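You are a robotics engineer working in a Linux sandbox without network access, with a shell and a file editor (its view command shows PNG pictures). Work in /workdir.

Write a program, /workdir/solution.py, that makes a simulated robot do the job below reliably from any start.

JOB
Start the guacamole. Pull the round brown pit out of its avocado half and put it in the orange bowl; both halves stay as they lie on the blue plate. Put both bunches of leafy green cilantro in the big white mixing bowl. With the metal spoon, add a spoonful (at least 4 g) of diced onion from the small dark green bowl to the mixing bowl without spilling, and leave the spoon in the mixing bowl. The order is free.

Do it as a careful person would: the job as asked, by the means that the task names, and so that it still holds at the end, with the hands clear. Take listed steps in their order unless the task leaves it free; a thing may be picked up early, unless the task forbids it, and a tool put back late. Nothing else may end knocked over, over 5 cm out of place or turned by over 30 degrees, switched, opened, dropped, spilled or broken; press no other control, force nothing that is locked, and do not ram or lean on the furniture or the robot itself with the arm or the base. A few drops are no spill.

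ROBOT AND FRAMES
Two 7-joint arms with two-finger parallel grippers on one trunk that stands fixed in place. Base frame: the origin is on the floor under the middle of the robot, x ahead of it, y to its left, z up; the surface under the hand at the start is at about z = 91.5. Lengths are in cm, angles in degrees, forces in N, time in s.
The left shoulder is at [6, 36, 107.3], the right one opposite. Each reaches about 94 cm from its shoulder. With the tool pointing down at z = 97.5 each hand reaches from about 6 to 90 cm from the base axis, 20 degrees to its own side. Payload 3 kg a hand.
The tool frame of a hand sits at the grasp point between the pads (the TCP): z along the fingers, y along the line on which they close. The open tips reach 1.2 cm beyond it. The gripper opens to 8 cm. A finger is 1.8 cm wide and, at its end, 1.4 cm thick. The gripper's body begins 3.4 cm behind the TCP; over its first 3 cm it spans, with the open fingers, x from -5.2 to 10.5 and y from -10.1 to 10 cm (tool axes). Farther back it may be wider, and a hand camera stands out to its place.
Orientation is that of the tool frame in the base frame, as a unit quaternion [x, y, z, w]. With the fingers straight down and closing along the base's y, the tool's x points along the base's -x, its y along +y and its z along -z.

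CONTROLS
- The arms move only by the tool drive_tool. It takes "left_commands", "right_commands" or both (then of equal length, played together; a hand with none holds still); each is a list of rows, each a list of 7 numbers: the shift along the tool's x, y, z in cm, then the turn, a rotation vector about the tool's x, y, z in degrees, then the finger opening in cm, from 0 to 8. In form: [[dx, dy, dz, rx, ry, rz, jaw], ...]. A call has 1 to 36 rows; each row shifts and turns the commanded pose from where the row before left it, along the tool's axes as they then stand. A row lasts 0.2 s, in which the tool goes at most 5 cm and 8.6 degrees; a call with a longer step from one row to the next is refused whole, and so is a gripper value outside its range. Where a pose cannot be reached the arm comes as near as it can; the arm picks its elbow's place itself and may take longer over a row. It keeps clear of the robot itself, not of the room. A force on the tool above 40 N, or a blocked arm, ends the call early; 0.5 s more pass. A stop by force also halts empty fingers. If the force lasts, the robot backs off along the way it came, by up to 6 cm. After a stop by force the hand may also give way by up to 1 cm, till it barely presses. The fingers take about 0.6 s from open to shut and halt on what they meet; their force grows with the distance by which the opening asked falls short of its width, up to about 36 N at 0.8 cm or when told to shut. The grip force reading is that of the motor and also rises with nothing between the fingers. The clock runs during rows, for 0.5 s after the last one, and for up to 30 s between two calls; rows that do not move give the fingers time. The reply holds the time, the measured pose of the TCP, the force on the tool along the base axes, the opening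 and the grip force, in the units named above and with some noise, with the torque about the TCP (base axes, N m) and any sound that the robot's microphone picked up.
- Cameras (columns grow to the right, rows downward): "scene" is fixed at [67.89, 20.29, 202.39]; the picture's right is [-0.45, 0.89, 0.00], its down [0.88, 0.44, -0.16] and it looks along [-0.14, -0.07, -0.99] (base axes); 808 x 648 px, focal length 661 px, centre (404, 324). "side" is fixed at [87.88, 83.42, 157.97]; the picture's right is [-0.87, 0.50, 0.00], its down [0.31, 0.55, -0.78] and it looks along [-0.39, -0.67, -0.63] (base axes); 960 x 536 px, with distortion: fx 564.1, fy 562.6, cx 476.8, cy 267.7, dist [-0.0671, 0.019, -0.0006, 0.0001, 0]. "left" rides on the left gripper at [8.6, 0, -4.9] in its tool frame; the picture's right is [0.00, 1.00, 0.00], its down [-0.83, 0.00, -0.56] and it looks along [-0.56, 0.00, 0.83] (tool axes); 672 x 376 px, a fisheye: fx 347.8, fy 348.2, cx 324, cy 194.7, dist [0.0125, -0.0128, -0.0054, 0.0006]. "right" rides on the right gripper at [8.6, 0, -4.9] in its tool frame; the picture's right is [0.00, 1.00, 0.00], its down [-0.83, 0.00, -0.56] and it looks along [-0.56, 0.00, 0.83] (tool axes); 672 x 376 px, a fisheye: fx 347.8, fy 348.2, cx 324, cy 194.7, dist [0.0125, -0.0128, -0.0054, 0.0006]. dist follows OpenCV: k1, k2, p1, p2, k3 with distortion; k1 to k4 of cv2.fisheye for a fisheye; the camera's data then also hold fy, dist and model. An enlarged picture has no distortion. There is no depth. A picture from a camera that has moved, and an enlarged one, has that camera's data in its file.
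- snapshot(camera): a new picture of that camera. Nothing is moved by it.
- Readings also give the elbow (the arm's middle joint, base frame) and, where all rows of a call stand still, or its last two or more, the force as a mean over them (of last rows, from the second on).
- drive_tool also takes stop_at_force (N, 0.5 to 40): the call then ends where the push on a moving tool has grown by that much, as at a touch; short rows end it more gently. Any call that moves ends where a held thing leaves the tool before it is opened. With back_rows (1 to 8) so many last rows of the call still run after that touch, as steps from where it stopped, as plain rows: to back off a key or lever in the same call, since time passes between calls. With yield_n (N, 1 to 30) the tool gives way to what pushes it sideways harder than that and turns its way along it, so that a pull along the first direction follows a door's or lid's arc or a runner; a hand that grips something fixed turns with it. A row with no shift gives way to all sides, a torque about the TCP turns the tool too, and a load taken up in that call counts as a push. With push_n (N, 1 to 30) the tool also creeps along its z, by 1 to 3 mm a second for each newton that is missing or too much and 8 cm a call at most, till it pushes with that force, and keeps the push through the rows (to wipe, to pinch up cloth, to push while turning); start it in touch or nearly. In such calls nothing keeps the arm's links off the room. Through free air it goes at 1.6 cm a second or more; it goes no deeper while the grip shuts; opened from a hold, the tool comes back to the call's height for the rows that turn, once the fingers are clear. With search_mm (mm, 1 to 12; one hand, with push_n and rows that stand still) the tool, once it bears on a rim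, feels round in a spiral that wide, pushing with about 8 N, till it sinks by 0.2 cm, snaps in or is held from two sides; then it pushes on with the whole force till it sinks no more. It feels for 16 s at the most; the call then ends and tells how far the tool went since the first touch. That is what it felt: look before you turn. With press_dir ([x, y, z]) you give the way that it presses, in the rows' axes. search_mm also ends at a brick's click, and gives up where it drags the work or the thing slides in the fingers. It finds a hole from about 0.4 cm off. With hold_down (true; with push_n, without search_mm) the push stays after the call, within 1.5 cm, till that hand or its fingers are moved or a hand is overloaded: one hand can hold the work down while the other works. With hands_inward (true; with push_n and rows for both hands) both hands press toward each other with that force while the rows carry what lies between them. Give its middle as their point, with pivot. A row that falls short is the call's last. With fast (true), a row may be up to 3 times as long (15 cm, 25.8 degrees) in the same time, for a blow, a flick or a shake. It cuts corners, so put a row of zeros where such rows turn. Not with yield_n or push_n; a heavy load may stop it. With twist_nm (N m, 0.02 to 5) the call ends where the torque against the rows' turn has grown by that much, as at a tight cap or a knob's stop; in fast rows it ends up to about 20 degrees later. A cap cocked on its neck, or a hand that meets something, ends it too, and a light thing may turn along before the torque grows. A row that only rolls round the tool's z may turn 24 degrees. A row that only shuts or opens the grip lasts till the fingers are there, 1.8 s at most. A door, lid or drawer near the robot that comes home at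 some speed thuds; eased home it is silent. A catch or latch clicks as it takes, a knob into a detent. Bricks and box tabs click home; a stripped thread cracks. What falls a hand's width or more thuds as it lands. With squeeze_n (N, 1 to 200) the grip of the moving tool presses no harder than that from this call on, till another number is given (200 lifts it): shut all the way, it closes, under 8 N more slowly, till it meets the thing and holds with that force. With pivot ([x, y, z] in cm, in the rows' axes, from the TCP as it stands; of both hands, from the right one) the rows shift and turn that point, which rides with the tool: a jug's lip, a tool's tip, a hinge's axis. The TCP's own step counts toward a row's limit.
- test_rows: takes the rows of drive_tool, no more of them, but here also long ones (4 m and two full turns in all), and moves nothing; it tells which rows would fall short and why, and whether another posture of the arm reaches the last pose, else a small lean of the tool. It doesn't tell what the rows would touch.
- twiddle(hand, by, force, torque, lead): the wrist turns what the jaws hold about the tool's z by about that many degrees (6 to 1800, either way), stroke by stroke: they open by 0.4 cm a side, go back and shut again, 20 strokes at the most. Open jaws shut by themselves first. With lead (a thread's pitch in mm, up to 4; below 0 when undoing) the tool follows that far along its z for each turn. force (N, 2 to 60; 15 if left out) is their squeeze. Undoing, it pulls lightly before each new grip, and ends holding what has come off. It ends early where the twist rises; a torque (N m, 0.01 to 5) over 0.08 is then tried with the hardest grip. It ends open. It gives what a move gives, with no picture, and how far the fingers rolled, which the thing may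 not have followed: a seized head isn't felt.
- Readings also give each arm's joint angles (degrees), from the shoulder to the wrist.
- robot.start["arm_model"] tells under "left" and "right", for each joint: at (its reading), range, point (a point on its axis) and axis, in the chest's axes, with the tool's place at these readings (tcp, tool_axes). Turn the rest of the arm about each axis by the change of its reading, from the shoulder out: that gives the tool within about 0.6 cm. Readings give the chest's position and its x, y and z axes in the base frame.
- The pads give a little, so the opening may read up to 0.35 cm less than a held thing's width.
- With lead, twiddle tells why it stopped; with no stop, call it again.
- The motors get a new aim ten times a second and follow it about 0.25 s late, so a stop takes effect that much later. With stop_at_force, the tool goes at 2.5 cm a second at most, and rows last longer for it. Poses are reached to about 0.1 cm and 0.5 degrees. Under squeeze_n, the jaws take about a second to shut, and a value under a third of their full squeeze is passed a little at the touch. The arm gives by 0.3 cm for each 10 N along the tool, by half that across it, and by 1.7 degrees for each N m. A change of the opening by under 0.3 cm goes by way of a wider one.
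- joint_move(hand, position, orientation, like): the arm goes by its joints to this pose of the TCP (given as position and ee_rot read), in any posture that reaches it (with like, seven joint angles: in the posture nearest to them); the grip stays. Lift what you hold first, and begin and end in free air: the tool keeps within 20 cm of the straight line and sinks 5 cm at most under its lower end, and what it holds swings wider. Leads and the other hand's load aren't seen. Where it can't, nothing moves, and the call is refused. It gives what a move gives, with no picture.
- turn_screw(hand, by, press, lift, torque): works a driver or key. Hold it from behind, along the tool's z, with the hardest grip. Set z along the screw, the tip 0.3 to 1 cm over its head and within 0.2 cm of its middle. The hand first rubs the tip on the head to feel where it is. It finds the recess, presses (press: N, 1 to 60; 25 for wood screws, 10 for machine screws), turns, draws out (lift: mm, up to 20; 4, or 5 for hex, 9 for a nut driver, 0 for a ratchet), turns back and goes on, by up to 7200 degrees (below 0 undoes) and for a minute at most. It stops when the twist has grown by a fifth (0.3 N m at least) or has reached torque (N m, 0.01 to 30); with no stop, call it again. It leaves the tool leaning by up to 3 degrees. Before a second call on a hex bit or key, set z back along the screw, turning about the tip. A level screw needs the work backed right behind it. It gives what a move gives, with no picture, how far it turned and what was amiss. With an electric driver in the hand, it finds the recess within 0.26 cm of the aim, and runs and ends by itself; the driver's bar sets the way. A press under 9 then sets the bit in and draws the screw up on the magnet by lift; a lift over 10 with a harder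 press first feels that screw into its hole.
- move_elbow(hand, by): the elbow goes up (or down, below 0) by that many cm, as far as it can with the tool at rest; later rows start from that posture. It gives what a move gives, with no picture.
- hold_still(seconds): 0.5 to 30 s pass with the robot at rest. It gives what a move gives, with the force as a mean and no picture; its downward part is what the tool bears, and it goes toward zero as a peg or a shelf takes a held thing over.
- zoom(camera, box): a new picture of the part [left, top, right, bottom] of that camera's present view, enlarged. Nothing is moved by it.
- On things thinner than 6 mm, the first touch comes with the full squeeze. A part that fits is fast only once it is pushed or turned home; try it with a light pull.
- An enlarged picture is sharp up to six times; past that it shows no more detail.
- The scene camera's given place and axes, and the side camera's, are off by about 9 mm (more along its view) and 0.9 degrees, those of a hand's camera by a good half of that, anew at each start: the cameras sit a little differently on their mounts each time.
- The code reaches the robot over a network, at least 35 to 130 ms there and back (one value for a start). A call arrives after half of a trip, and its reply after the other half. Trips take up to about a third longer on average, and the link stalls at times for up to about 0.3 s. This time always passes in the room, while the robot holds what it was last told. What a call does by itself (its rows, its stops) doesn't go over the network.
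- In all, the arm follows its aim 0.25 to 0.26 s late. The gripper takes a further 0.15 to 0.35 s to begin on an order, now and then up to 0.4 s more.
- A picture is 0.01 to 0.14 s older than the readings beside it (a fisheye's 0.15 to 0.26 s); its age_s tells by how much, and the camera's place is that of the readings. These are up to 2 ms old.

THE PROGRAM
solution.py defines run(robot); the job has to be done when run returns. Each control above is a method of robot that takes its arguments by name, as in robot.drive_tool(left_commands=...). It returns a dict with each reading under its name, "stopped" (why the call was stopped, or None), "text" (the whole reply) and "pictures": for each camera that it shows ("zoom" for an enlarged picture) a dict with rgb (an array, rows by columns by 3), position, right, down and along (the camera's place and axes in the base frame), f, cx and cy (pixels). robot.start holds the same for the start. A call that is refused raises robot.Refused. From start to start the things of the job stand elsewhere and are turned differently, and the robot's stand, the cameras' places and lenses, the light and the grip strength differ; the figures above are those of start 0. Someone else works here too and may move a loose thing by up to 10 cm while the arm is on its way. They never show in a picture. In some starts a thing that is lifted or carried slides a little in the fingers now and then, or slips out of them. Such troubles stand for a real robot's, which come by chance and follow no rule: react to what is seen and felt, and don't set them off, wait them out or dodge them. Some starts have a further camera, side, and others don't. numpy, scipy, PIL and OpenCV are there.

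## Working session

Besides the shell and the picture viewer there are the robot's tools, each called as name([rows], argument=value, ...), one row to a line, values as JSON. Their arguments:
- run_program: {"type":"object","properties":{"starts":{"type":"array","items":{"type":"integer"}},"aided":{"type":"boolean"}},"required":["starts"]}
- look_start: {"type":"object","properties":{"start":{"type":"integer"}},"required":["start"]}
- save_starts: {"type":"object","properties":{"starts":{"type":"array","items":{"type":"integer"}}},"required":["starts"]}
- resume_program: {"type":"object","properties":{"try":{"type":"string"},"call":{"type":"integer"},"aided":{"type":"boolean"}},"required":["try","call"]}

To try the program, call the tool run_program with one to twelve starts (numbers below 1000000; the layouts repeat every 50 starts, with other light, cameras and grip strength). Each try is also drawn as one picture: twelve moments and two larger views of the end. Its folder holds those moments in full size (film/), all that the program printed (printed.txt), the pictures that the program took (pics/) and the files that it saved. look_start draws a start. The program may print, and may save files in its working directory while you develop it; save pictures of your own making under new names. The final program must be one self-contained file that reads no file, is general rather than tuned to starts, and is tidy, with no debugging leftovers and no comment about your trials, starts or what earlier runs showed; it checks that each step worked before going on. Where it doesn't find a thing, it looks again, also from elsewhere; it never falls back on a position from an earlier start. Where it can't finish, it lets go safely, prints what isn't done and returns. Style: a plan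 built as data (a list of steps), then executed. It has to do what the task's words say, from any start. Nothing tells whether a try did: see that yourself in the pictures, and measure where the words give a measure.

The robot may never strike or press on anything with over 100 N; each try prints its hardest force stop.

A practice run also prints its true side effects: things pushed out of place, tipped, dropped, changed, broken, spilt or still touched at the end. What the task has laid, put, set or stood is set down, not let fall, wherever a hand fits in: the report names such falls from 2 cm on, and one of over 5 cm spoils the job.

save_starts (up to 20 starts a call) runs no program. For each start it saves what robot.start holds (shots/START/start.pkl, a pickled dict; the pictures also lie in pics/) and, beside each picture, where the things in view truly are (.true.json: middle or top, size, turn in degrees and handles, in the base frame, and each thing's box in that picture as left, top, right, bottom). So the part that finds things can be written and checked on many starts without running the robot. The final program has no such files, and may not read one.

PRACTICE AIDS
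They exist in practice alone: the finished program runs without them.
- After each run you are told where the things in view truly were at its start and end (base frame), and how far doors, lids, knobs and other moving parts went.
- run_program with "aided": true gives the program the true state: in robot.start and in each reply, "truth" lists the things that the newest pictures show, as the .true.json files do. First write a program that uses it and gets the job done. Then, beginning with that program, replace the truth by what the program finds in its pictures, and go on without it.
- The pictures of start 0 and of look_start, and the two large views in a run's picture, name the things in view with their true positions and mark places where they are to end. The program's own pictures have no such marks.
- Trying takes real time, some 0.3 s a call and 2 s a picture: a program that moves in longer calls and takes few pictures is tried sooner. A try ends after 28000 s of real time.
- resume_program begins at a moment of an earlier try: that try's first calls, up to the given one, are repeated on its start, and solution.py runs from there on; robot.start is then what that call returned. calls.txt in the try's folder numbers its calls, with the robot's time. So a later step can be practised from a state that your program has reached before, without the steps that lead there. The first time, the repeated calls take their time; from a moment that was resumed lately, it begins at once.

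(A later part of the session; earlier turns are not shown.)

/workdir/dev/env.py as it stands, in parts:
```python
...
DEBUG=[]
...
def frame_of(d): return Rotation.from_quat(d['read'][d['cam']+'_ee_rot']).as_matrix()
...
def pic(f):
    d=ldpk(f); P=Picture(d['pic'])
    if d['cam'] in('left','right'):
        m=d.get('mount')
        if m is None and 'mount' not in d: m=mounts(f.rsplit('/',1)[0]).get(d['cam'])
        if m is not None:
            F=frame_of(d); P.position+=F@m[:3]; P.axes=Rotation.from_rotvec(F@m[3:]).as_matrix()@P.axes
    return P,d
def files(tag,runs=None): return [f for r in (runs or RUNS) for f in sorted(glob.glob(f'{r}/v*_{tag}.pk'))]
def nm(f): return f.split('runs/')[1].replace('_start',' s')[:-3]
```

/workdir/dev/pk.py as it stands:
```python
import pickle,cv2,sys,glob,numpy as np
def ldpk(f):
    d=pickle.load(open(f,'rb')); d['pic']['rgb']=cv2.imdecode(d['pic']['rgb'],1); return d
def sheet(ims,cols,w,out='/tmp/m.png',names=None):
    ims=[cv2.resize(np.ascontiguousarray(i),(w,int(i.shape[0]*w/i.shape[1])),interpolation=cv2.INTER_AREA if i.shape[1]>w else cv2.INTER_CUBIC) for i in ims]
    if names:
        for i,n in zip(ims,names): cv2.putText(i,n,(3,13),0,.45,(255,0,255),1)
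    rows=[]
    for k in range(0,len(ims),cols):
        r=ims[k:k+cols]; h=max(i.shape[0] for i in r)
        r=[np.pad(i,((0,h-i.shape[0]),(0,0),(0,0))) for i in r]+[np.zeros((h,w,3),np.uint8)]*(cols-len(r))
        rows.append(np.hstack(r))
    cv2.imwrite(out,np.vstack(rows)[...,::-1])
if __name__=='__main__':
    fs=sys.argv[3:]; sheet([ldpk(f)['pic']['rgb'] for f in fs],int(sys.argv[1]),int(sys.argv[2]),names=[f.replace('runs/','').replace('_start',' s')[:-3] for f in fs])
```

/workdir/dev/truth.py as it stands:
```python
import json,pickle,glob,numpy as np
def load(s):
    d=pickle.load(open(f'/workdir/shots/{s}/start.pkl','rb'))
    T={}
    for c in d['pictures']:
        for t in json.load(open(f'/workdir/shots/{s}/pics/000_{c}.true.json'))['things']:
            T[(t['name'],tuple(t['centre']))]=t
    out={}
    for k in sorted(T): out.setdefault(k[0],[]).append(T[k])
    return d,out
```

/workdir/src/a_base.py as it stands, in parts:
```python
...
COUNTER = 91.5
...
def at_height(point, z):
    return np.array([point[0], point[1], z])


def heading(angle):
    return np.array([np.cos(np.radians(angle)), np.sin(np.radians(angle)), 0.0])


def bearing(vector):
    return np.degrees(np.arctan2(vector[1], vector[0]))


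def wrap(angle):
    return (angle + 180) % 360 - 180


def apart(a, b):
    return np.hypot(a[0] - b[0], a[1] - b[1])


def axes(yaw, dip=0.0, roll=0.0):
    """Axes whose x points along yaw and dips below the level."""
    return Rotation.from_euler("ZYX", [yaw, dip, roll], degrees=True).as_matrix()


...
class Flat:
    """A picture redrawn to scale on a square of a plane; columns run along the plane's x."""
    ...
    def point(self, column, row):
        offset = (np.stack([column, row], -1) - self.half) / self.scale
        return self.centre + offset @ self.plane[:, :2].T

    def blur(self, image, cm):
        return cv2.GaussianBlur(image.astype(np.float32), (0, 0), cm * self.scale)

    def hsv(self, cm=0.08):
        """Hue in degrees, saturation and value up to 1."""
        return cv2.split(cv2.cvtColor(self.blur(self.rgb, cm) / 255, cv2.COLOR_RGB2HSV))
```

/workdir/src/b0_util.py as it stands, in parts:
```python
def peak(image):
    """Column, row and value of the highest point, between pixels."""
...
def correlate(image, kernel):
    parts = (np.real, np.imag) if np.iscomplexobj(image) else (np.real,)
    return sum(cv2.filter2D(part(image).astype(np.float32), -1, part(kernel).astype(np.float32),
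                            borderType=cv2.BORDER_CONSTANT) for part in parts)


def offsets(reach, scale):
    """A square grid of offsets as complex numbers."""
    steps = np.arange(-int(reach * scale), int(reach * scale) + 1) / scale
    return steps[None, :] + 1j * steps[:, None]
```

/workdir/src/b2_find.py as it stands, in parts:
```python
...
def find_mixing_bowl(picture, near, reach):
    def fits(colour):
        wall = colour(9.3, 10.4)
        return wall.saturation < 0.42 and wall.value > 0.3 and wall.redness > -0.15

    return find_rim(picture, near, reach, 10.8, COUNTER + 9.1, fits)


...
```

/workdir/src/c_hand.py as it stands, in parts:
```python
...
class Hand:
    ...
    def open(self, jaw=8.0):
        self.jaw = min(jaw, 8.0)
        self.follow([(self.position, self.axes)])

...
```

```bash
cd /workdir; cat > /tmp/t3.py <<'EOF'
exec(open('/workdir/dev/env.py').read())
ims=[];N=[]
for tag in ('herbfar0','herbnear0','herbfar1','herbnear1'):
  for f in files(tag)[:6]:
    P,d=pic(f); mix=d['T']['mixing bowl'][0]['centre']
    B=sorted([b for b in d['T']['cilantro bunch'] if apart(b['centre'],mix)>15],key=lambda b:apart(b['centre'],mix))
    if not B: continue
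    b=B[0]; fl=Flat(P,at_height(b['centre'],97),14,11,axes(b['yaw']+180)); im=fl.rgb.copy(); im[~fl.valid]=0
    for q in B:
        for sx in np.linspace(-.5,.5,21):
            for sy in (-.5,0,.5):
                p=at_height(q['centre'],97)+axes(q['yaw'])@[sx*q['size'][0],sy*q['size'][1],0]; u=(p-fl.centre)@fl.plane*11+fl.half
                cv2.circle(im,(int(u[0]),int(u[1])),1,(255,0,255),-1)
    ims.append(im); N.append(nm(f))
sheet(ims,6,320,names=N)
from truth import load
for s in range(50):
    d,T=load(s); m=np.array(T['mixing bowl'][0]['centre'])
    if s<16 or m[1]<0: print(s,m[:2],[(np.array(b['centre'][:2])-m[:2],round(b['yaw'])) for b in T.get('cilantro bunch',[])],[np.array(T[k][0]['centre'][:2])-m[:2] for k in('spoon','serving bowl','onion prep bowl') if k in T])
EOF
python3 /tmp/t3.py
```

```text
0 [77.  19.5] [(array([ -7.9, -46.6]), 180), (array([ -7.2, -41. ]), 180)] [array([-34.3,  -3.6]), array([-23.5,  26.2]), array([-17.5,  -2.5])]
1 [72.  14.5] [(array([ -7.9, -46.6]), 180), (array([ -7.2, -41. ]), 180)] [array([-29.8,  -1.5]), array([-27.5,  24.1]), array([-17.5,  -2.5])]
2 [77.  19.5] [(array([ -7.9, -46.6]), 180), (array([ -7.2, -41. ]), -180)] [array([-33.5,   0.3]), array([-22.8,  29.8]), array([-17.5,  -2.5])]
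3 [77.  14.5] [(array([ -7.9, -46.6]), 180), (array([ -7.2, -41. ]), 180)] [array([-35.1,   1.2]), array([-25.5,  24.5]), array([-17.5,  -2.5])]
4 [77.   9.5] [(array([ -7.9, -46.6]), 180), (array([ -7.2, -41. ]), 180)] [array([-28. ,   3.5]), array([-24.7,  30.7]), array([-18.5,  -2.1])]
5 [ 64.7 -44.2] [(array([-38.5, -27.4]), 135), (array([-34.1, -23.9]), 135)] [array([-23.2,  22.6]), array([ 1.3, 43.4]), array([-14.1,  10.6])]
6 [72.  14.5] [(array([ -7.9, -46.6]), 180), (array([ -7.2, -41. ]), -180)] [array([-31.7,  -4.2]), array([-22. ,  23.5]), array([-17.5,  -2.5])]
7 [72.  14.5] [(array([ -7.9, -46.6]), 180), (array([ -7.2, -41. ]), -180)] [array([-31.1,  -6. ]), array([-26.8,  17.3]), array([-17.5,  -2.5])]
8 [72.  14.5] [(array([ -7.9, -46.6]), 180), (array([ -7.2, -41. ]), 180)] [array([-35.1,   1.3]), array([-24.2,  30.5]), array([-17.5,  -2.5])]
9 [77.  19.5] [(array([ -7.9, -46.6]), 180), (array([ -7.2, -41. ]), 180)] [array([-31.2,   4.1]), array([-26.5,  26.8]), array([-17.5,  -2.5])]
10 [77.  14.5] [(array([ -7.9, -46.6]), 180), (array([ -7.2, -41. ]), 180)] [array([-28.6,  -0.8]), array([-23.6,  31. ]), array([-17.5,  -2.5])]
11 [77.   9.5] [(array([ -7.9, -46.6]), 180), (array([ -7.2, -41. ]), 180)] [array([-30.7,  -3. ]), array([-23.8,  19.5]), array([-17.5,  -2.5])]
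12 [77.   9.5] [(array([ -7.9, -46.6]), 180), (array([ -7.2, -41. ]), 180)] [array([-31.6,   4.3]), array([-25.2,  32.1]), array([-17.5,  -2.5])]
13 [ 61.2 -40.7] [(array([-38.6, -27.3]), 135), (array([-34.1, -23.9]), 135)] [array([-19.6,  24.3]), array([ 1.8, 38.6]), array([-14.2,  10.6])]
14 [72.  14.5] [(array([ -7.9, -46.6]), 180), (array([ -7.2, -41. ]), 180)] [array([-28. ,   3.5]), array([-25.9,  27.6]), array([-17.5,  -2.5])]
15 [77.  14.5] [(array([ -7.9, -46.6]), 180), (array([ -7.2, -41. ]), -180)] [array([-32.,   0.]), array([-27.8,  29.5]), array([-18.7,   0.4])]
```

View /tmp/m.png

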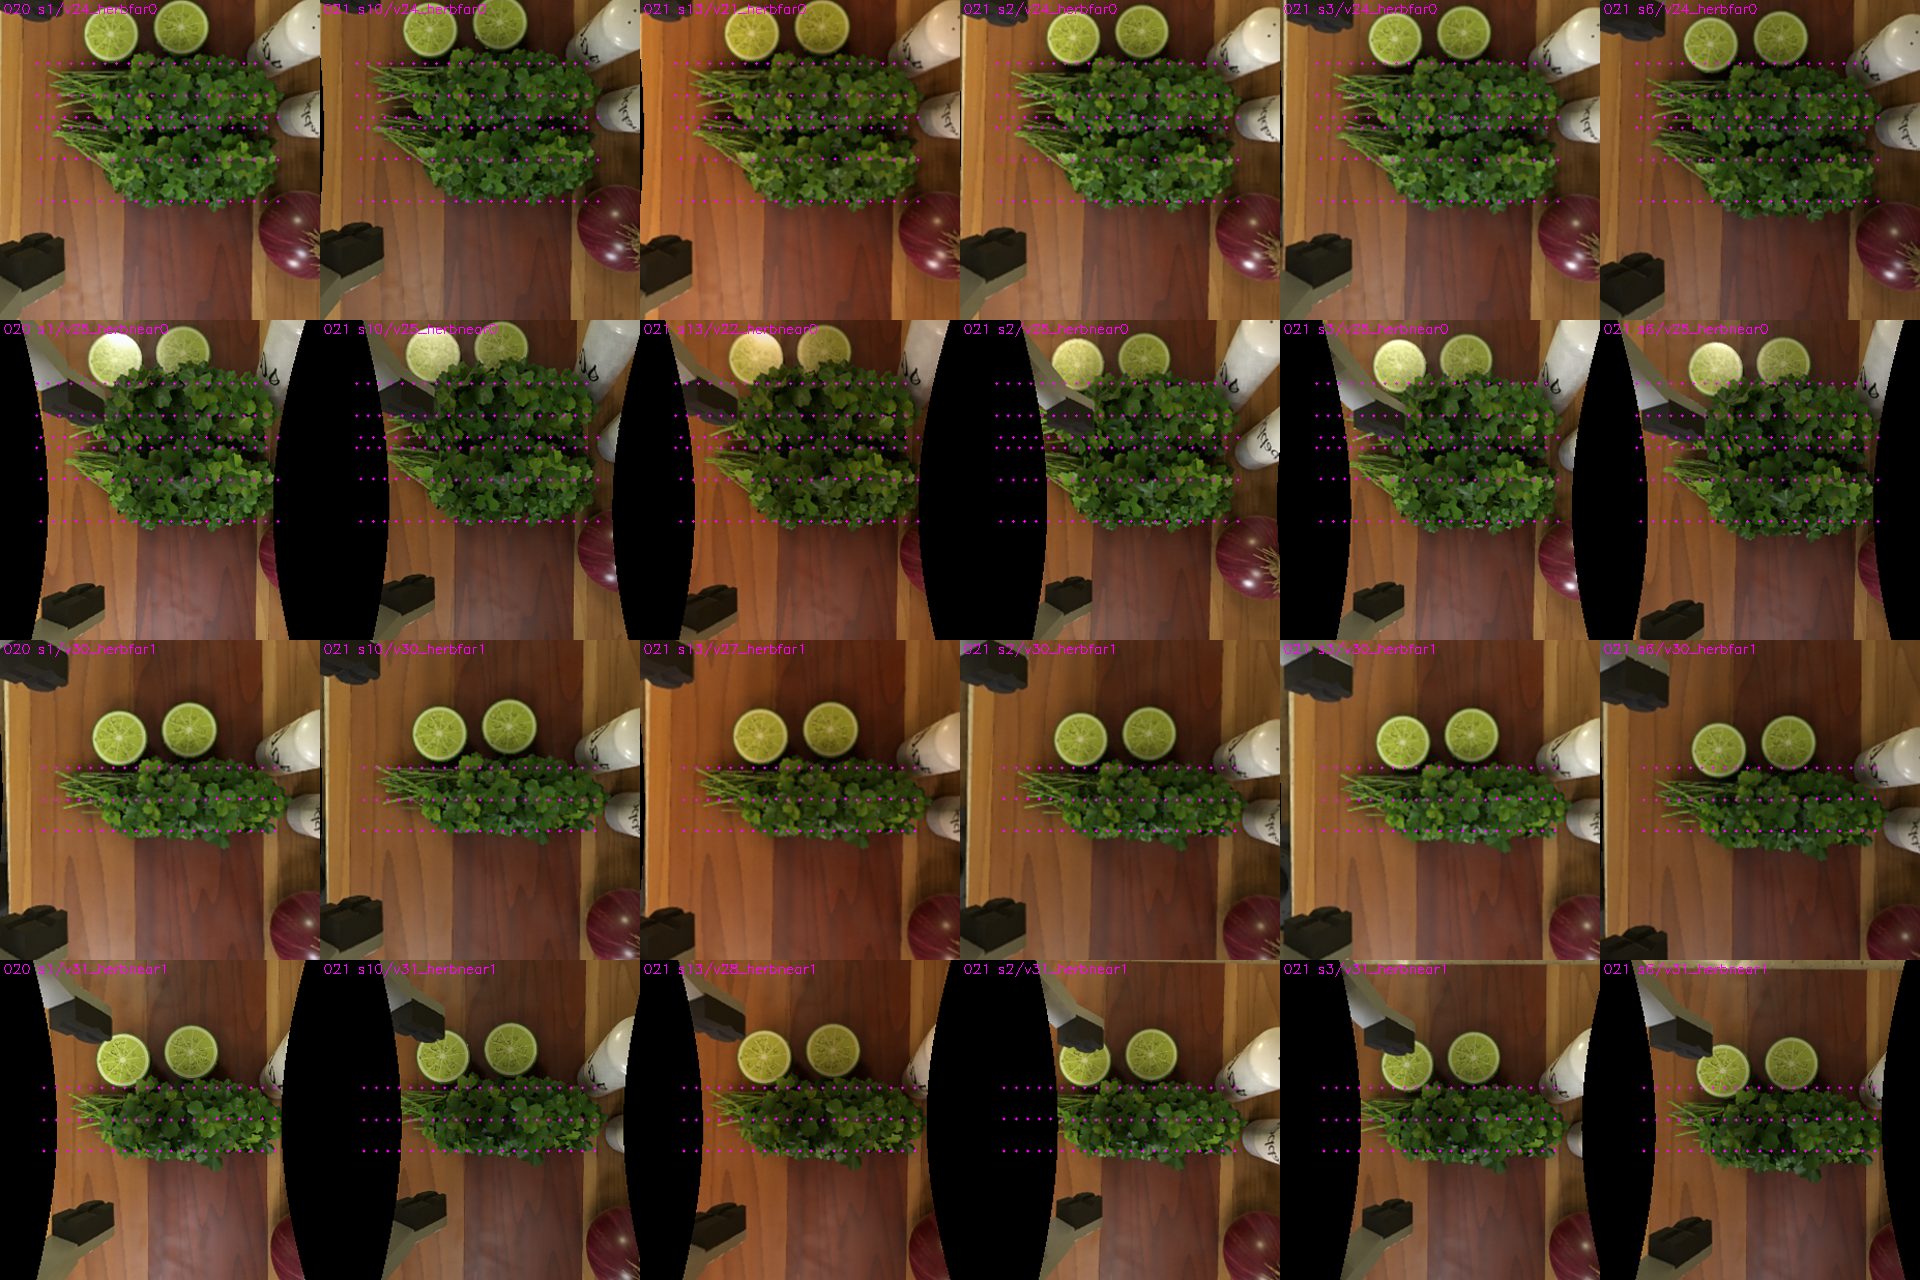

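```bash
cd /workdir; cat > /tmp/t3.py <<'EOF'
exec(open('/workdir/dev/env.py').read())
for f in files('spoonshut'):
    P,d=pic(f); p=np.array(d['read'][d['cam']+'_position']); F=frame_of(d); T=d['T']
    out=[]
    for n,R,z in (('onion prep bowl',5.1,96.6),('serving bowl',7,97.1),('mixing bowl',11,101.1)):
        pts=(at_height(T[n][0]['centre'],z)+R*np.array([heading(a) for a in range(0,360,5)])-p)@F
        q=np.maximum(np.maximum(np.array([-5.2,-10.1,-12])-pts,pts-[10.5,10,-3.4]),-99).max(1); i=q.argmin(); out.append((n[:5],q[i].round(1),pts[i].round(1)))
    print(nm(f),p,d['read'][d['cam']+'_force'],d['read'][d['cam']+'_joint angles'],out[0],out[1][:2])
EOF
python3 /tmp/t3.py; grep -h "spoon" runs/021_start{6,10,20}/log.txt; grep -h herb runs/021_start{10,13}/log.txt; cat runs/021_start10/calls.txt | sed -n 28,36p
```

```text
020 s1/v14_spoonshut [41.88 15.96 93.1 ] [0.8, 0.9, -0.1] [-4.8, -12.6, 28.8, 157.2, 72.1, 38.2, 59.3] ('onion', np.float64(0.8), array([  2.4, -10.5,  -2.6])) ('servi', np.float64(4.9))
020 s5/v14_spoonshut [ 42.72 -18.99  93.1 ] [-0.1, 0.2, -0.4] [-33.6, 14.3, 67.6, 132.1, -29.5, 78.2, -12.1] ('onion', np.float64(3.3), array([  5.9, -13.3,  -0.1])) ('servi', np.float64(8.3))
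021 s10/v14_spoonshut [48.06 10.72 93.93] [-0.2, -0.5, 2.9] [18.0, 13.0, 23.5, 123.2, -34.9, 71.3, -34.9] ('onion', np.float64(-0.1), array([-0.4,  9.6, -3.5])) ('servi', np.float64(16.9))
021 s13/v14_spoonshut [ 42.56 -13.68  93.02] [-1.3, 0.3, 2.9] [38.7, 8.5, 0.2, 128.9, -18.9, 73.6, -22.6] ('onion', np.float64(5.7), array([ 9.6, -9.5,  2.3])) ('servi', np.float64(2.1))
021 s2/v14_spoonshut [42.72 16.67 93.12] [0.3, -0.5, 0.2] [8.7, -2.2, 30.4, 144.3, -38.4, 57.2, -43.3] ('onion', np.float64(2.1), array([ 4.1, 11.8, -1.3])) ('servi', np.float64(15.8))
021 s20/v14_spoonshut [55.36 11.33 94.64] [0.5, 0.4, -0.7] [9.9, 29.5, 14.9, 95.3, 5.1, 88.8, 20.9] ('onion', np.float64(-1.5), array([-3.5, -4.1, -4.9])) ('servi', np.float64(3.0))
021 s3/v14_spoonshut [41.8  18.86 93.02] [0.6, -0.4, 0.2] [-4.3, -13.2, 22.6, 157.9, 65.7, 41.9, 56.1] ('onion', np.float64(3.2), array([  5.9, -13.1,  -0.2])) ('servi', np.float64(3.0))
021 s4/v14_spoonshut [48.94 15.91 93.3 ] [-0.4, 1.0, 0.5] [3.0, -0.5, 15.4, 144.5, 58.5, 39.9, 61.1] ('onion', np.float64(2.6), array([ 4.8, -9.5, -0.8])) ('servi', np.float64(6.8))
021 s6/v14_spoonshut [41.81 12.88 94.58] [-0.3, 0.1, -0.7] [9.5, -5.1, 12.4, 146.2, 46.3, 54.0, 49.5] ('onion', np.float64(-1.5), array([-3.7, -6.5, -5. ])) ('servi', np.float64(8.9))
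021 s7/v14_spoonshut [41.96  5.65 93.13] [-0.3, 0.2, -0.9] [19.2, 18.5, 27.9, 116.5, -20.3, 81.8, -11.4] ('onion', np.float64(-0.3), array([ 0.8,  9.7, -3.7])) ('servi', np.float64(9.4))
spoon hover 54.8 [ 41.8   12.89 101.15] w 3.05 F [0.5, -0.3, 0.1] [  9 -13  12 144  43  63  56]
spoon shut 60.5 [41.81 12.88 94.58] w 0.0 F [-0.3, 0.1, -0.7] [ 10  -5  12 146  46  54  50]
spoon hover 53.2 [ 48.06  10.73 101.05] w 3.06 F [-0.3, 0.0, 0.3] [ 18   6  24 120 -31  78 -41]
spoon shut 59.3 [48.06 10.72 93.93] w 0.02 F [-0.2, -0.5, 2.9] [ 18  13  24 123 -35  71 -35]
spoon hover 55.4 [ 55.32  11.35 101.05] w 3.04 F [0.1, 0.7, 0.5] [ 9 26 16 92  6 96 22]
spoon shut 61.2 [55.36 11.33 94.64] w 0.0 F [0.5, 0.4, -0.7] [10 30 15 95  5 89 21]
herb down True 136.7 [ 68.58 -24.1   97.51] w 8.0 F [-0.3, -0.6, 0.6] [  24   14  -13  126   -8   14 -162]
herb shut 141.5 [ 68.54 -24.2   97.78] w 4.9 F [0.4, 0.3, 2.2] [  24   14  -13  126   -8   14 -162]
herb set True 154.2 [ 73.27  15.57 100.98] w 4.78 F [0.1, -0.7, 0.7] [  36   49    2   62   -3   44 -177]
herb down False 171.3 [ 68.34 -31.88  97.44] w 7.94 F [-0.5, -0.2, 0.2] [  21   12  -16  130    5   10 -179]
herb shut 175.8 [ 68.37 -31.88  97.56] w 6.05 F [0.7, -0.7, 1.0] [  21   12  -16  130    5   11 -179]
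herb down True 130.2 [ 27.91 -62.03  97.5 ] w 7.95 F [-0.6, 0.4, 0.5] [  -5  -58  -59  171  -69   47 -141]
herb shut 135.3 [ 27.91 -62.    97.67] w 4.89 F [-0.9, 0.9, 1.0] [  -6  -59  -59  171  -68   47 -142]
herb set True 148.0 [ 62.93 -36.91 102.17] w 4.77 F [0.1, 0.1, -0.5] [  31    8  -33  118    5   55 -121]
herb down True 165.2 [ 22.41 -67.18  99.16] w 7.98 F [-0.8, -0.6, -0.1] [ -12  -65  -63  167  -67   53 -155]
herb shut 172.3 [ 22.46 -67.02  99.35] w 3.69 F [-0.6, -0.2, 0.6] [ -12  -65  -62  167  -67   53 -155]
28 46.0 s drive_tool
29 46.1 s snapshot
30 47.4 s drive_tool
31 51.0 s drive_tool
32 51.0 s snapshot
33 51.1 s zoom
34 52.3 s drive_tool
35 53.2 s drive_tool
36 53.3 s snapshot
```

```bash
cd /workdir; cat > src/b3_herb.py <<'EOF'


def leafy(flat):
    """Where the view shows dark green leaves."""
    hue, saturation, value = flat.hsv(0.1)
    green = (hue > 58) & (hue < 150) & (saturation > 0.42) & (value > 0.07) & flat.valid
    bright = ndimage.binary_opening(value > 0.42, np.abs(offsets(0.9, flat.scale)) < 0.9)
    return green & ~ndimage.binary_dilation(bright, iterations=int(0.4 * flat.scale))


def find_bunches(picture, near, reach):
    """The bunches of cilantro that lie flat; a yaw points from the stems to the leaves."""
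    flat = Flat(picture, near, reach + 11, 6)
    leaves = leafy(flat)[::2, ::2]
    view = np.where(leaves, 1.0, -0.6 * flat.valid[::2, ::2])
    grid = offsets(12, flat.scale / 2)

    def shape(yaw):
        local = grid * np.exp(-1j * np.radians(yaw))
        width = np.interp(local.real, [-10.5, -9.5, -6, -2, 6.5, 9, 10.5], [-2, 1.2, 1.8, 3.1, 3.1, 1.8, -2])
        inside = np.clip((width - np.abs(local.imag)) * 2 + 0.5, 0, 1)
        return inside, np.clip((width + 1.0 - np.abs(local.imag)) * 2 + 0.5, 0, 1) - inside

    found = []
    for _ in range(2):
        tops = []
        for yaw in range(0, 360, 3):
            inside, border = shape(yaw)
            score = correlate(view, (inside - 0.5 * border) / inside.sum())
            tops.append((*peak(np.where(flat.radius[::2, ::2] < reach, score, 0)), yaw))
        column, row, score, yaw = max(tops, key=lambda top: top[2])
        DEBUG.append(score)
        if score < 0.45:
            break
        found.append(Found(flat.point(2 * column, 2 * row), yaw))
        taken = np.zeros_like(view)
        taken[round(row), round(column)] = 1
        view[correlate(taken, shape(yaw + 180)[0]) > 0.5] = -0.3
    return found
EOF
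cat > /tmp/t3.py <<'EOF'
exec(open('/workdir/dev/env.py').read())
ims=[];N=[]
for tag in ('scene','herbfar0','herbnear0','herbfar1','herbnear1'):
  out=[]
  for f in files(tag)[:7]:
    P,d=pic(f); mix=d['T']['mixing bowl'][0]['centre']
    B=sorted([b for b in d['T'].get('cilantro bunch',[]) if apart(b['centre'],mix)>15],key=lambda b:apart(b['centre'],mix))
    if not B: continue
    DEBUG.clear(); t0=time.time(); b=B[0]; R=find_bunches(P,at_height(b['centre'],97.5),14)
    fl=Flat(P,at_height(b['centre'],97.5),14,9,axes(b['yaw']+180)); im=fl.rgb.copy(); im[leafy(fl)]=(0,200,0); im[~fl.valid]=0
    o=[]
    for r in R:
        u=[tuple(((r.centre+k*heading(r.yaw)-fl.centre)@fl.plane*9+fl.half)[:2].astype(int).tolist()) for k in(-10,10)]
        cv2.arrowedLine(im,*u,(255,0,255),1); e=(r.centre-b['centre'])@fl.plane; o.append('%.1f,%.1f,%.0f'%(e[0],e[1],wrap(r.yaw-b['yaw']-180)))
    out.append(' '.join(o)+str(np.round(DEBUG,2)))
    ims.append(im); N.append(nm(f))
  print(tag,time.time()-t0,*out,sep='\n   ')
sheet(ims,7,270,names=N)
EOF
python3 /tmp/t3.py
```

```text
scene
   0.3290426731109619
   0.7,-5.4,3 0.4,0.3,12[0.9  0.86]
   1.0,-6.1,0 3.2,-0.8,15[0.86 0.54]
   1.0,-0.3,6 0.6,-6.4,-3[0.84 0.87]
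   2.6,-5.5,15[0.63 0.  ]
   1.0,-6.2,3 1.6,-0.4,9[0.87 0.87]
   0.5,-4.6,3 0.5,1.1,12[0.87 0.88]
   1.0,-4.8,0 1.1,1.0,9[0.88 0.88]
herbfar0
   0.36088991165161133
   0.9,-5.9,0 0.5,-0.2,12[0.86 0.8 ]
   0.6,-6.3,0 0.5,-0.7,12[0.83 0.8 ]
   0.9,-5.8,3 0.5,0.1,9[0.83 0.77]
   0.6,-5.5,3 0.5,-0.0,12[0.81 0.78]
   0.8,-5.4,3 0.5,0.1,12[0.83 0.76]
   0.7,-4.9,3 0.3,0.7,12[0.84 0.8 ]
   0.4,-6.0,3 0.1,-0.4,12[0.84 0.79]
herbnear0
   0.34096240997314453
   2.7,-0.4,-162 5.6,-6.0,-171[0.75 0.66]
   0.4,-0.1,6 0.5,-6.1,-3[0.76 0.7 ]
   4.2,0.6,-177 4.2,-6.1,177[0.74 0.73]
   0.3,0.4,6 0.7,-5.4,-3[0.75 0.63]
   1.0,-3.0,-21 5.5,1.3,-180[0.74 0.51]
   3.6,1.4,-174 4.8,-4.9,-177[0.75 0.72]
   3.7,0.6,-177 3.0,-6.1,177[0.75 0.73]
herbfar1
   0.337627649307251
   1.5,-0.2,5[0.88 0.  ]
   1.2,-0.5,3[0.9 0. ]
   1.4,-0.2,3[0.88 0.  ]
   1.1,0.1,3[0.87 0.  ]
   1.4,0.2,5[0.89 0.  ]
   1.1,0.8,5[0.88 0.  ]
   0.8,-0.3,5[0.88 0.  ]
herbnear1
   0.34029603004455566
   4.3,-0.1,179[0.82 0.04]
   1.1,-0.4,3[0.85 0.04]
   4.0,-0.1,-180[0.82 0.04]
   1.0,0.0,3[0.82 0.04]
   1.2,0.3,2[0.82 0.04]
   3.9,0.9,-178[0.82 0.04]
   3.5,-0.1,-178[0.82 0.04]
```

View /tmp/m.png

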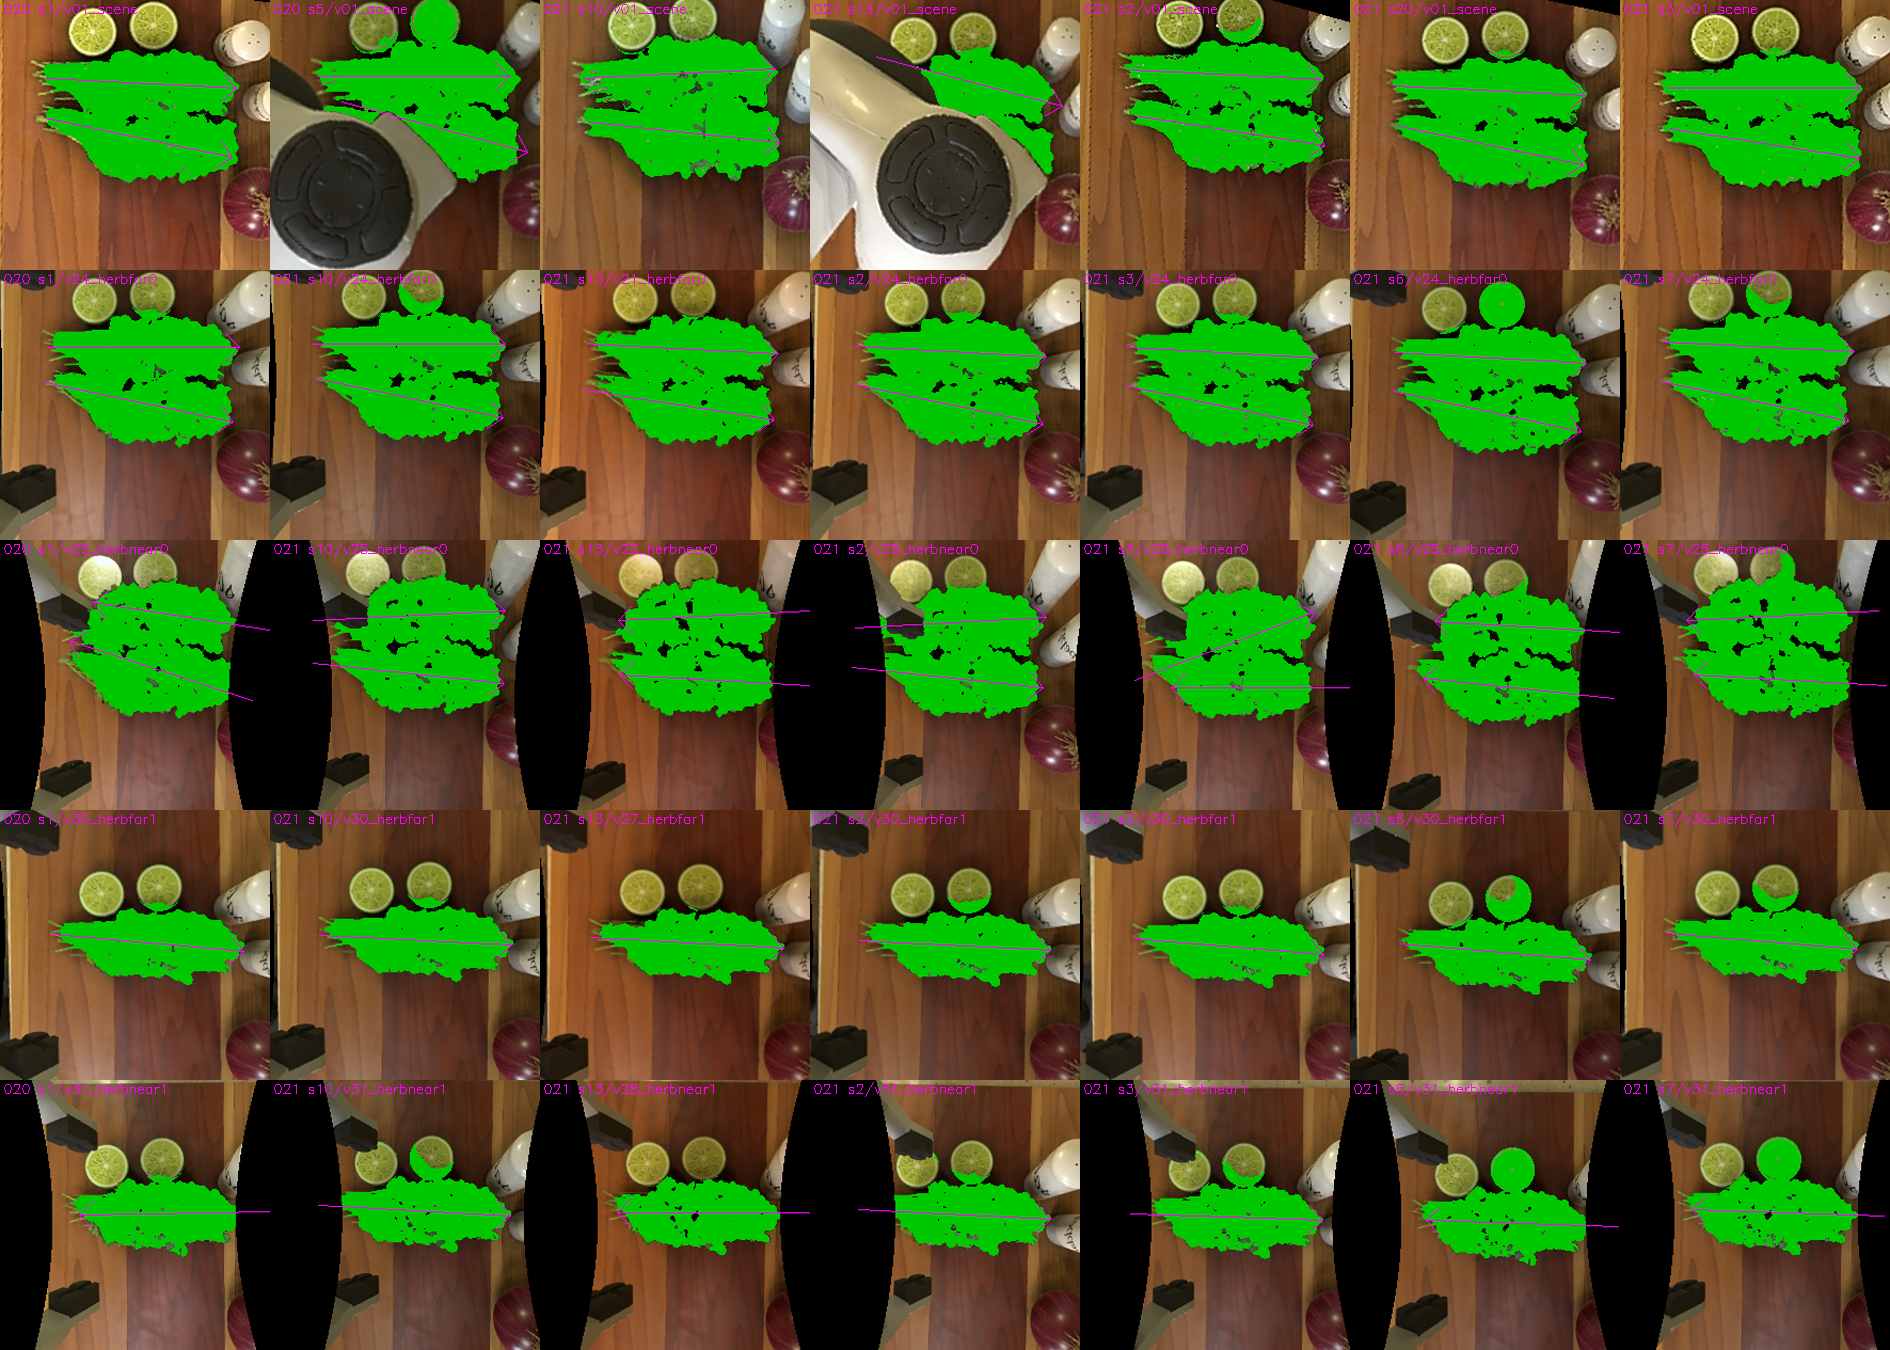

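```bash
cd /workdir; python3 - <<'EOF'
s=open('src/b3_herb.py').read()
s=s.replace('''    bright = ndimage.binary_opening(value > 0.42, np.abs(offsets(0.9, flat.scale)) < 0.9)
    return green & ~ndimage.binary_dilation(bright, iterations=int(0.4 * flat.scale))''','''    usual = min(np.median(np.r_[value[green], 0.25]), 0.3)
    smooth = ndimage.binary_opening(value > 1.4 * usual, np.abs(offsets(1.5, flat.scale)) < 1.5)
    return green & ~ndimage.binary_dilation(smooth, iterations=int(0.4 * flat.scale))''')
s+='''

def still_there(before, after, point):
    """Whether two pictures show the same thing at the point."""
    old, new = [flat.blur(flat.rgb[..., 1], 0.15) - flat.blur(flat.rgb[..., 1], 1.0)
                for flat in (Flat(before, point, 3, 8), Flat(after, point, 4.2, 8))]
    DEBUG.append(peak(cv2.matchTemplate(new, old, cv2.TM_CCOEFF_NORMED)))
    return cv2.matchTemplate(new, old, cv2.TM_CCOEFF_NORMED).max() > 0.45


def onion_area(picture, bowl):
    """How many square cm of the mixing bowl's floor are covered by diced onion."""
    flat = Flat(picture, at_height(bowl, COUNTER + 1.3), 7, 25)
    rgb = np.log(flat.blur(flat.rgb, 0.06) + 10)
    pink = (rgb[..., 0] + 0.5 * rgb[..., 2]) / 1.5 - rgb[..., 1]
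    floor = flat.valid & (flat.radius < 6.5)
    pink -= np.median(pink[floor])
    dice = ndimage.binary_opening((pink > 0.035) & floor, iterations=3)
    DEBUG.append((flat,pink,dice))
    return dice.sum() / flat.scale ** 2
'''
open('src/b3_herb.py','w').write(s)
EOF
cat > /tmp/t4.py <<'EOF'
exec(open('/workdir/dev/env.py').read())
for k in '01':
  for f,g in zip(files('herbfar'+k),files('herbnear'+k)):
    P,d=pic(f); Q,_=pic(g); mix=d['T']['mixing bowl'][0]['centre']
    B=sorted([b for b in d['T'].get('cilantro bunch',[]) if apart(b['centre'],mix)>15],key=lambda b:apart(b['centre'],mix)); b=B[0]
    c=at_height(b['centre'],99.5 if k=='0' else 100.3)+2.5*heading(b['yaw']+180); DEBUG.clear(); still_there(P,Q,c)
    for s in ([3,0,0],[0,2.5,0],[-4,1,0]):
        Q.position+=s; still_there(P,Q,c); Q.position-=s
    print(nm(f),np.array(DEBUG[0]),np.array(DEBUG)[1:,2])
ims=[];N=[]
for f in files('count_z'):
    P,d=pic(f); a=onion_area(P,d['T']['mixing bowl'][0]['centre']); fl,p,m=DEBUG[-1]
    ims+=[fl.rgb,np.dstack([np.clip(128+p*1200,0,255).astype(np.uint8)]*3),np.dstack([m*np.uint8(255)]*3)]; N+=[nm(f),'%.1f'%a,'']
sheet(ims,6,320,names=N)
EOF
python3 /tmp/t4.py
```

```text
020 s1/v24_herbfar0 [8.67 9.88 0.69] [0.21 0.21 0.2 ]
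021 s10/v24_herbfar0 [ 9.14 10.51  0.7 ] [0.24 0.24 0.25]
021 s13/v21_herbfar0 [8.9  9.13 0.73] [0.2  0.3  0.18]
021 s2/v24_herbfar0 [ 9.8  10.31  0.79] [0.22 0.19 0.25]
021 s3/v24_herbfar0 [ 9.45 10.63  0.76] [0.23 0.2  0.24]
021 s6/v24_herbfar0 [8.95 9.18 0.74] [0.23 0.22 0.18]
021 s7/v24_herbfar0 [8.8  9.82 0.71] [0.26 0.24 0.2 ]
020 s1/v30_herbfar1 [8.34 9.51 0.57] [0.16 0.09 0.22]
021 s10/v30_herbfar1 [8.86 9.65 0.65] [0.17 0.09 0.2 ]
021 s13/v27_herbfar1 [8.38 9.22 0.63] [0.21 0.13 0.22]
021 s2/v30_herbfar1 [9.69 9.05 0.64] [0.18 0.2  0.16]
021 s3/v30_herbfar1 [9.62 9.97 0.56] [0.21 0.16 0.13]
021 s6/v30_herbfar1 [18.   10.71  0.46] [0.47 0.13 0.11]
021 s7/v30_herbfar1 [7.58 9.42 0.61] [0.13 0.11 0.16]
```

View /tmp/m.png

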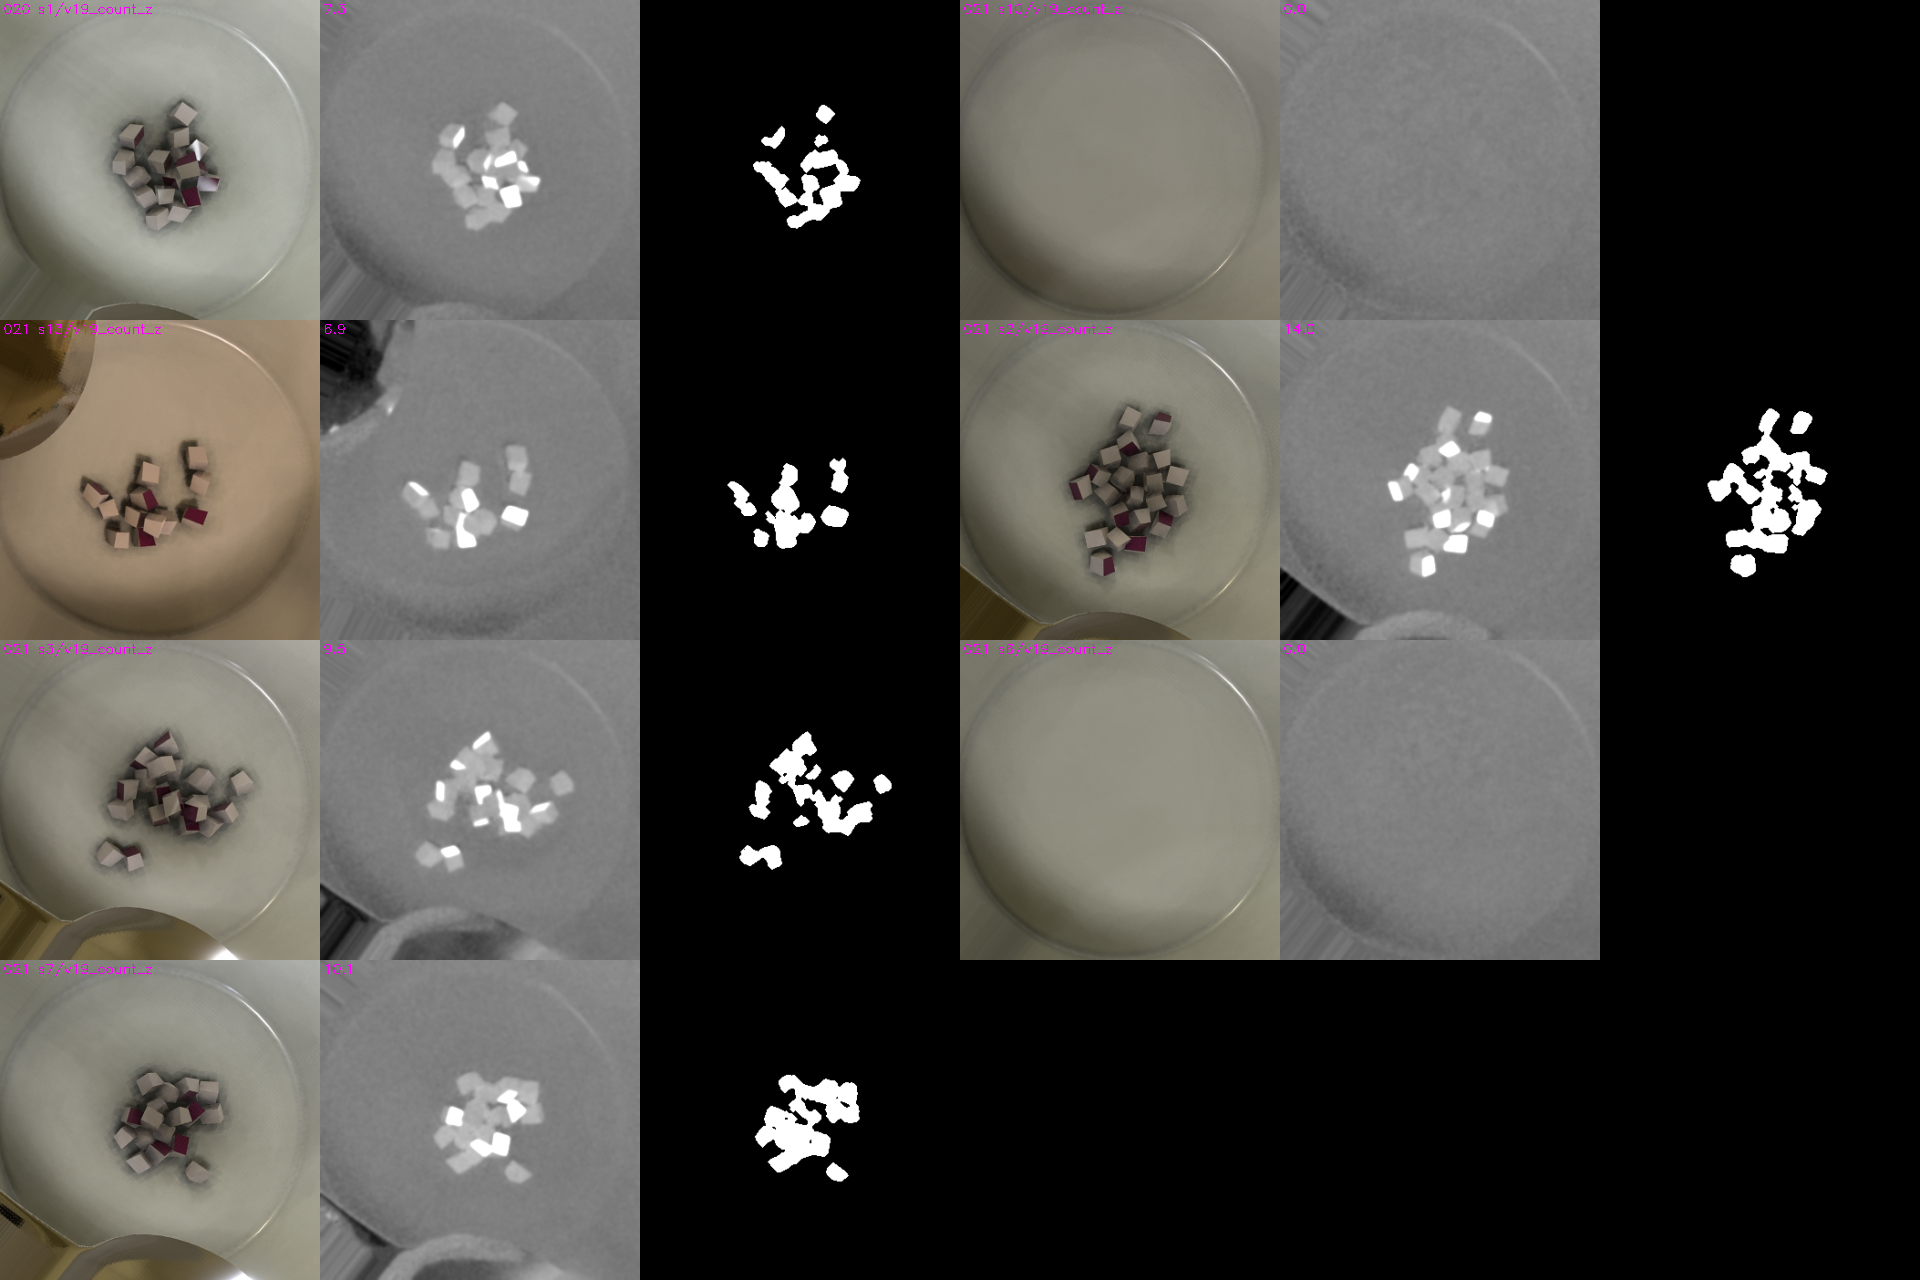

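```bash
cd /workdir; sed -i 's/pink > 0.035/pink > 0.02/' src/b3_herb.py; cat > /tmp/t4.py <<'EOF'
exec(open('/workdir/dev/env.py').read())
print([round(onion_area(P,d['T']['mixing bowl'][0]['centre']),1) for f in files('count_z') for P,d in [pic(f)]])
ims=[];N=[]
for tag in ('herbin0','herbin1','end'):
  for f in files(tag)[:7]:
    P,d=pic(f); m=at_height(d['T']['mixing bowl'][0]['centre'],100)
    if tag=='end': m=at_height(find_mixing_bowl(P,m,6).centre,100)
    fl=Flat(P,m,16,8); L=leafy(fl); im=fl.rgb.copy(); im[~fl.valid]=0
    ims.append(im); N.append('%s %d %d'%(nm(f)[4:8],(L&(fl.radius<11)).sum()/64,(L&(fl.radius>11)).sum()/64))
    if tag!='end': print(nm(f),[(np.array(b['centre'])-at_height(m,0),b['tilt']) for b in d['T']['cilantro bunch'] if apart(b['centre'],m)<15])
sheet(ims,7,270,names=N)
for f in files('spoonin'):
    P,d=pic(f); t=d['T']['spoon'][0]; m=d['T']['mixing bowl'][0]['centre']; print(nm(f),(np.array(t['centre'])-at_height(m,COUNTER))@axes(t['yaw']),t['yaw'],t['tilt'],bearing(frame_of(d)[:,0]))
EOF
python3 /tmp/t4.py
```

```text
[np.float64(12.2), np.float64(0.0), np.float64(10.1), np.float64(18.5), np.float64(14.3), np.float64(0.0), np.float64(12.5)]
020 s1/v29_herbin0 [(array([-4.9,  1.2, 97.3]), 98)]
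021 s10/v29_herbin0 [(array([-2.4,  1. , 99.7]), 30)]
021 s13/v26_herbin0 [(array([ 2.6,  4.9, 97.2]), 120)]
021 s2/v29_herbin0 [(array([-5. ,  0.7, 97.3]), 98)]
021 s3/v29_herbin0 [(array([-3.7,  1.9, 99.4]), 53)]
021 s6/v29_herbin0 [(array([-2.7,  1.1, 99.7]), 30)]
021 s7/v29_herbin0 [(array([-2.9,  1.2, 99.7]), 30)]
020 s1/v35_herbin1 [(array([-4.9,  1.2, 97.3]), 98), (array([  1.4,  -1.6, 100.8]), 26)]
021 s2/v35_herbin1 [(array([-5.5,  1.2, 97.2]), 106), (array([-0.3, -6.6, 99.3]), 80)]
021 s3/v35_herbin1 [(array([-5.9,  1.7, 97.5]), 99), (array([  0.4,  -4.2, 100.2]), 39)]
021 s6/v35_herbin1 [(array([-3.2,  1.6, 99.8]), 31), (array([ -0.3,  -2.8, 100.3]), 38)]
021 s7/v35_herbin1 [(array([-3.1,  1.5, 99.8]), 30), (array([  1.8,  -2.4, 100.8]), 29)]
020 s1/v20_spoonin [-1.46 -0.3   5.  ] 36.0 28 37.25728552043172
021 s10/v20_spoonin [-3.77 28.26  0.9 ] 84.0 4 36.28561247169991
021 s13/v20_spoonin [-2.15  0.08  5.5 ] -66.0 31 -64.32336317087452
021 s2/v20_spoonin [-4.14  0.13  6.4 ] 39.0 34 38.06537706402778
021 s3/v20_spoonin [-1.42  0.44  5.  ] 37.0 27 35.63198952934927
021 s6/v20_spoonin [ 19.04 -25.69   0.9 ] -119.0 0 37.89222855188511
021 s7/v20_spoonin [-1.43 -1.1   5.  ] 33.0 27 38.28456984897022
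```

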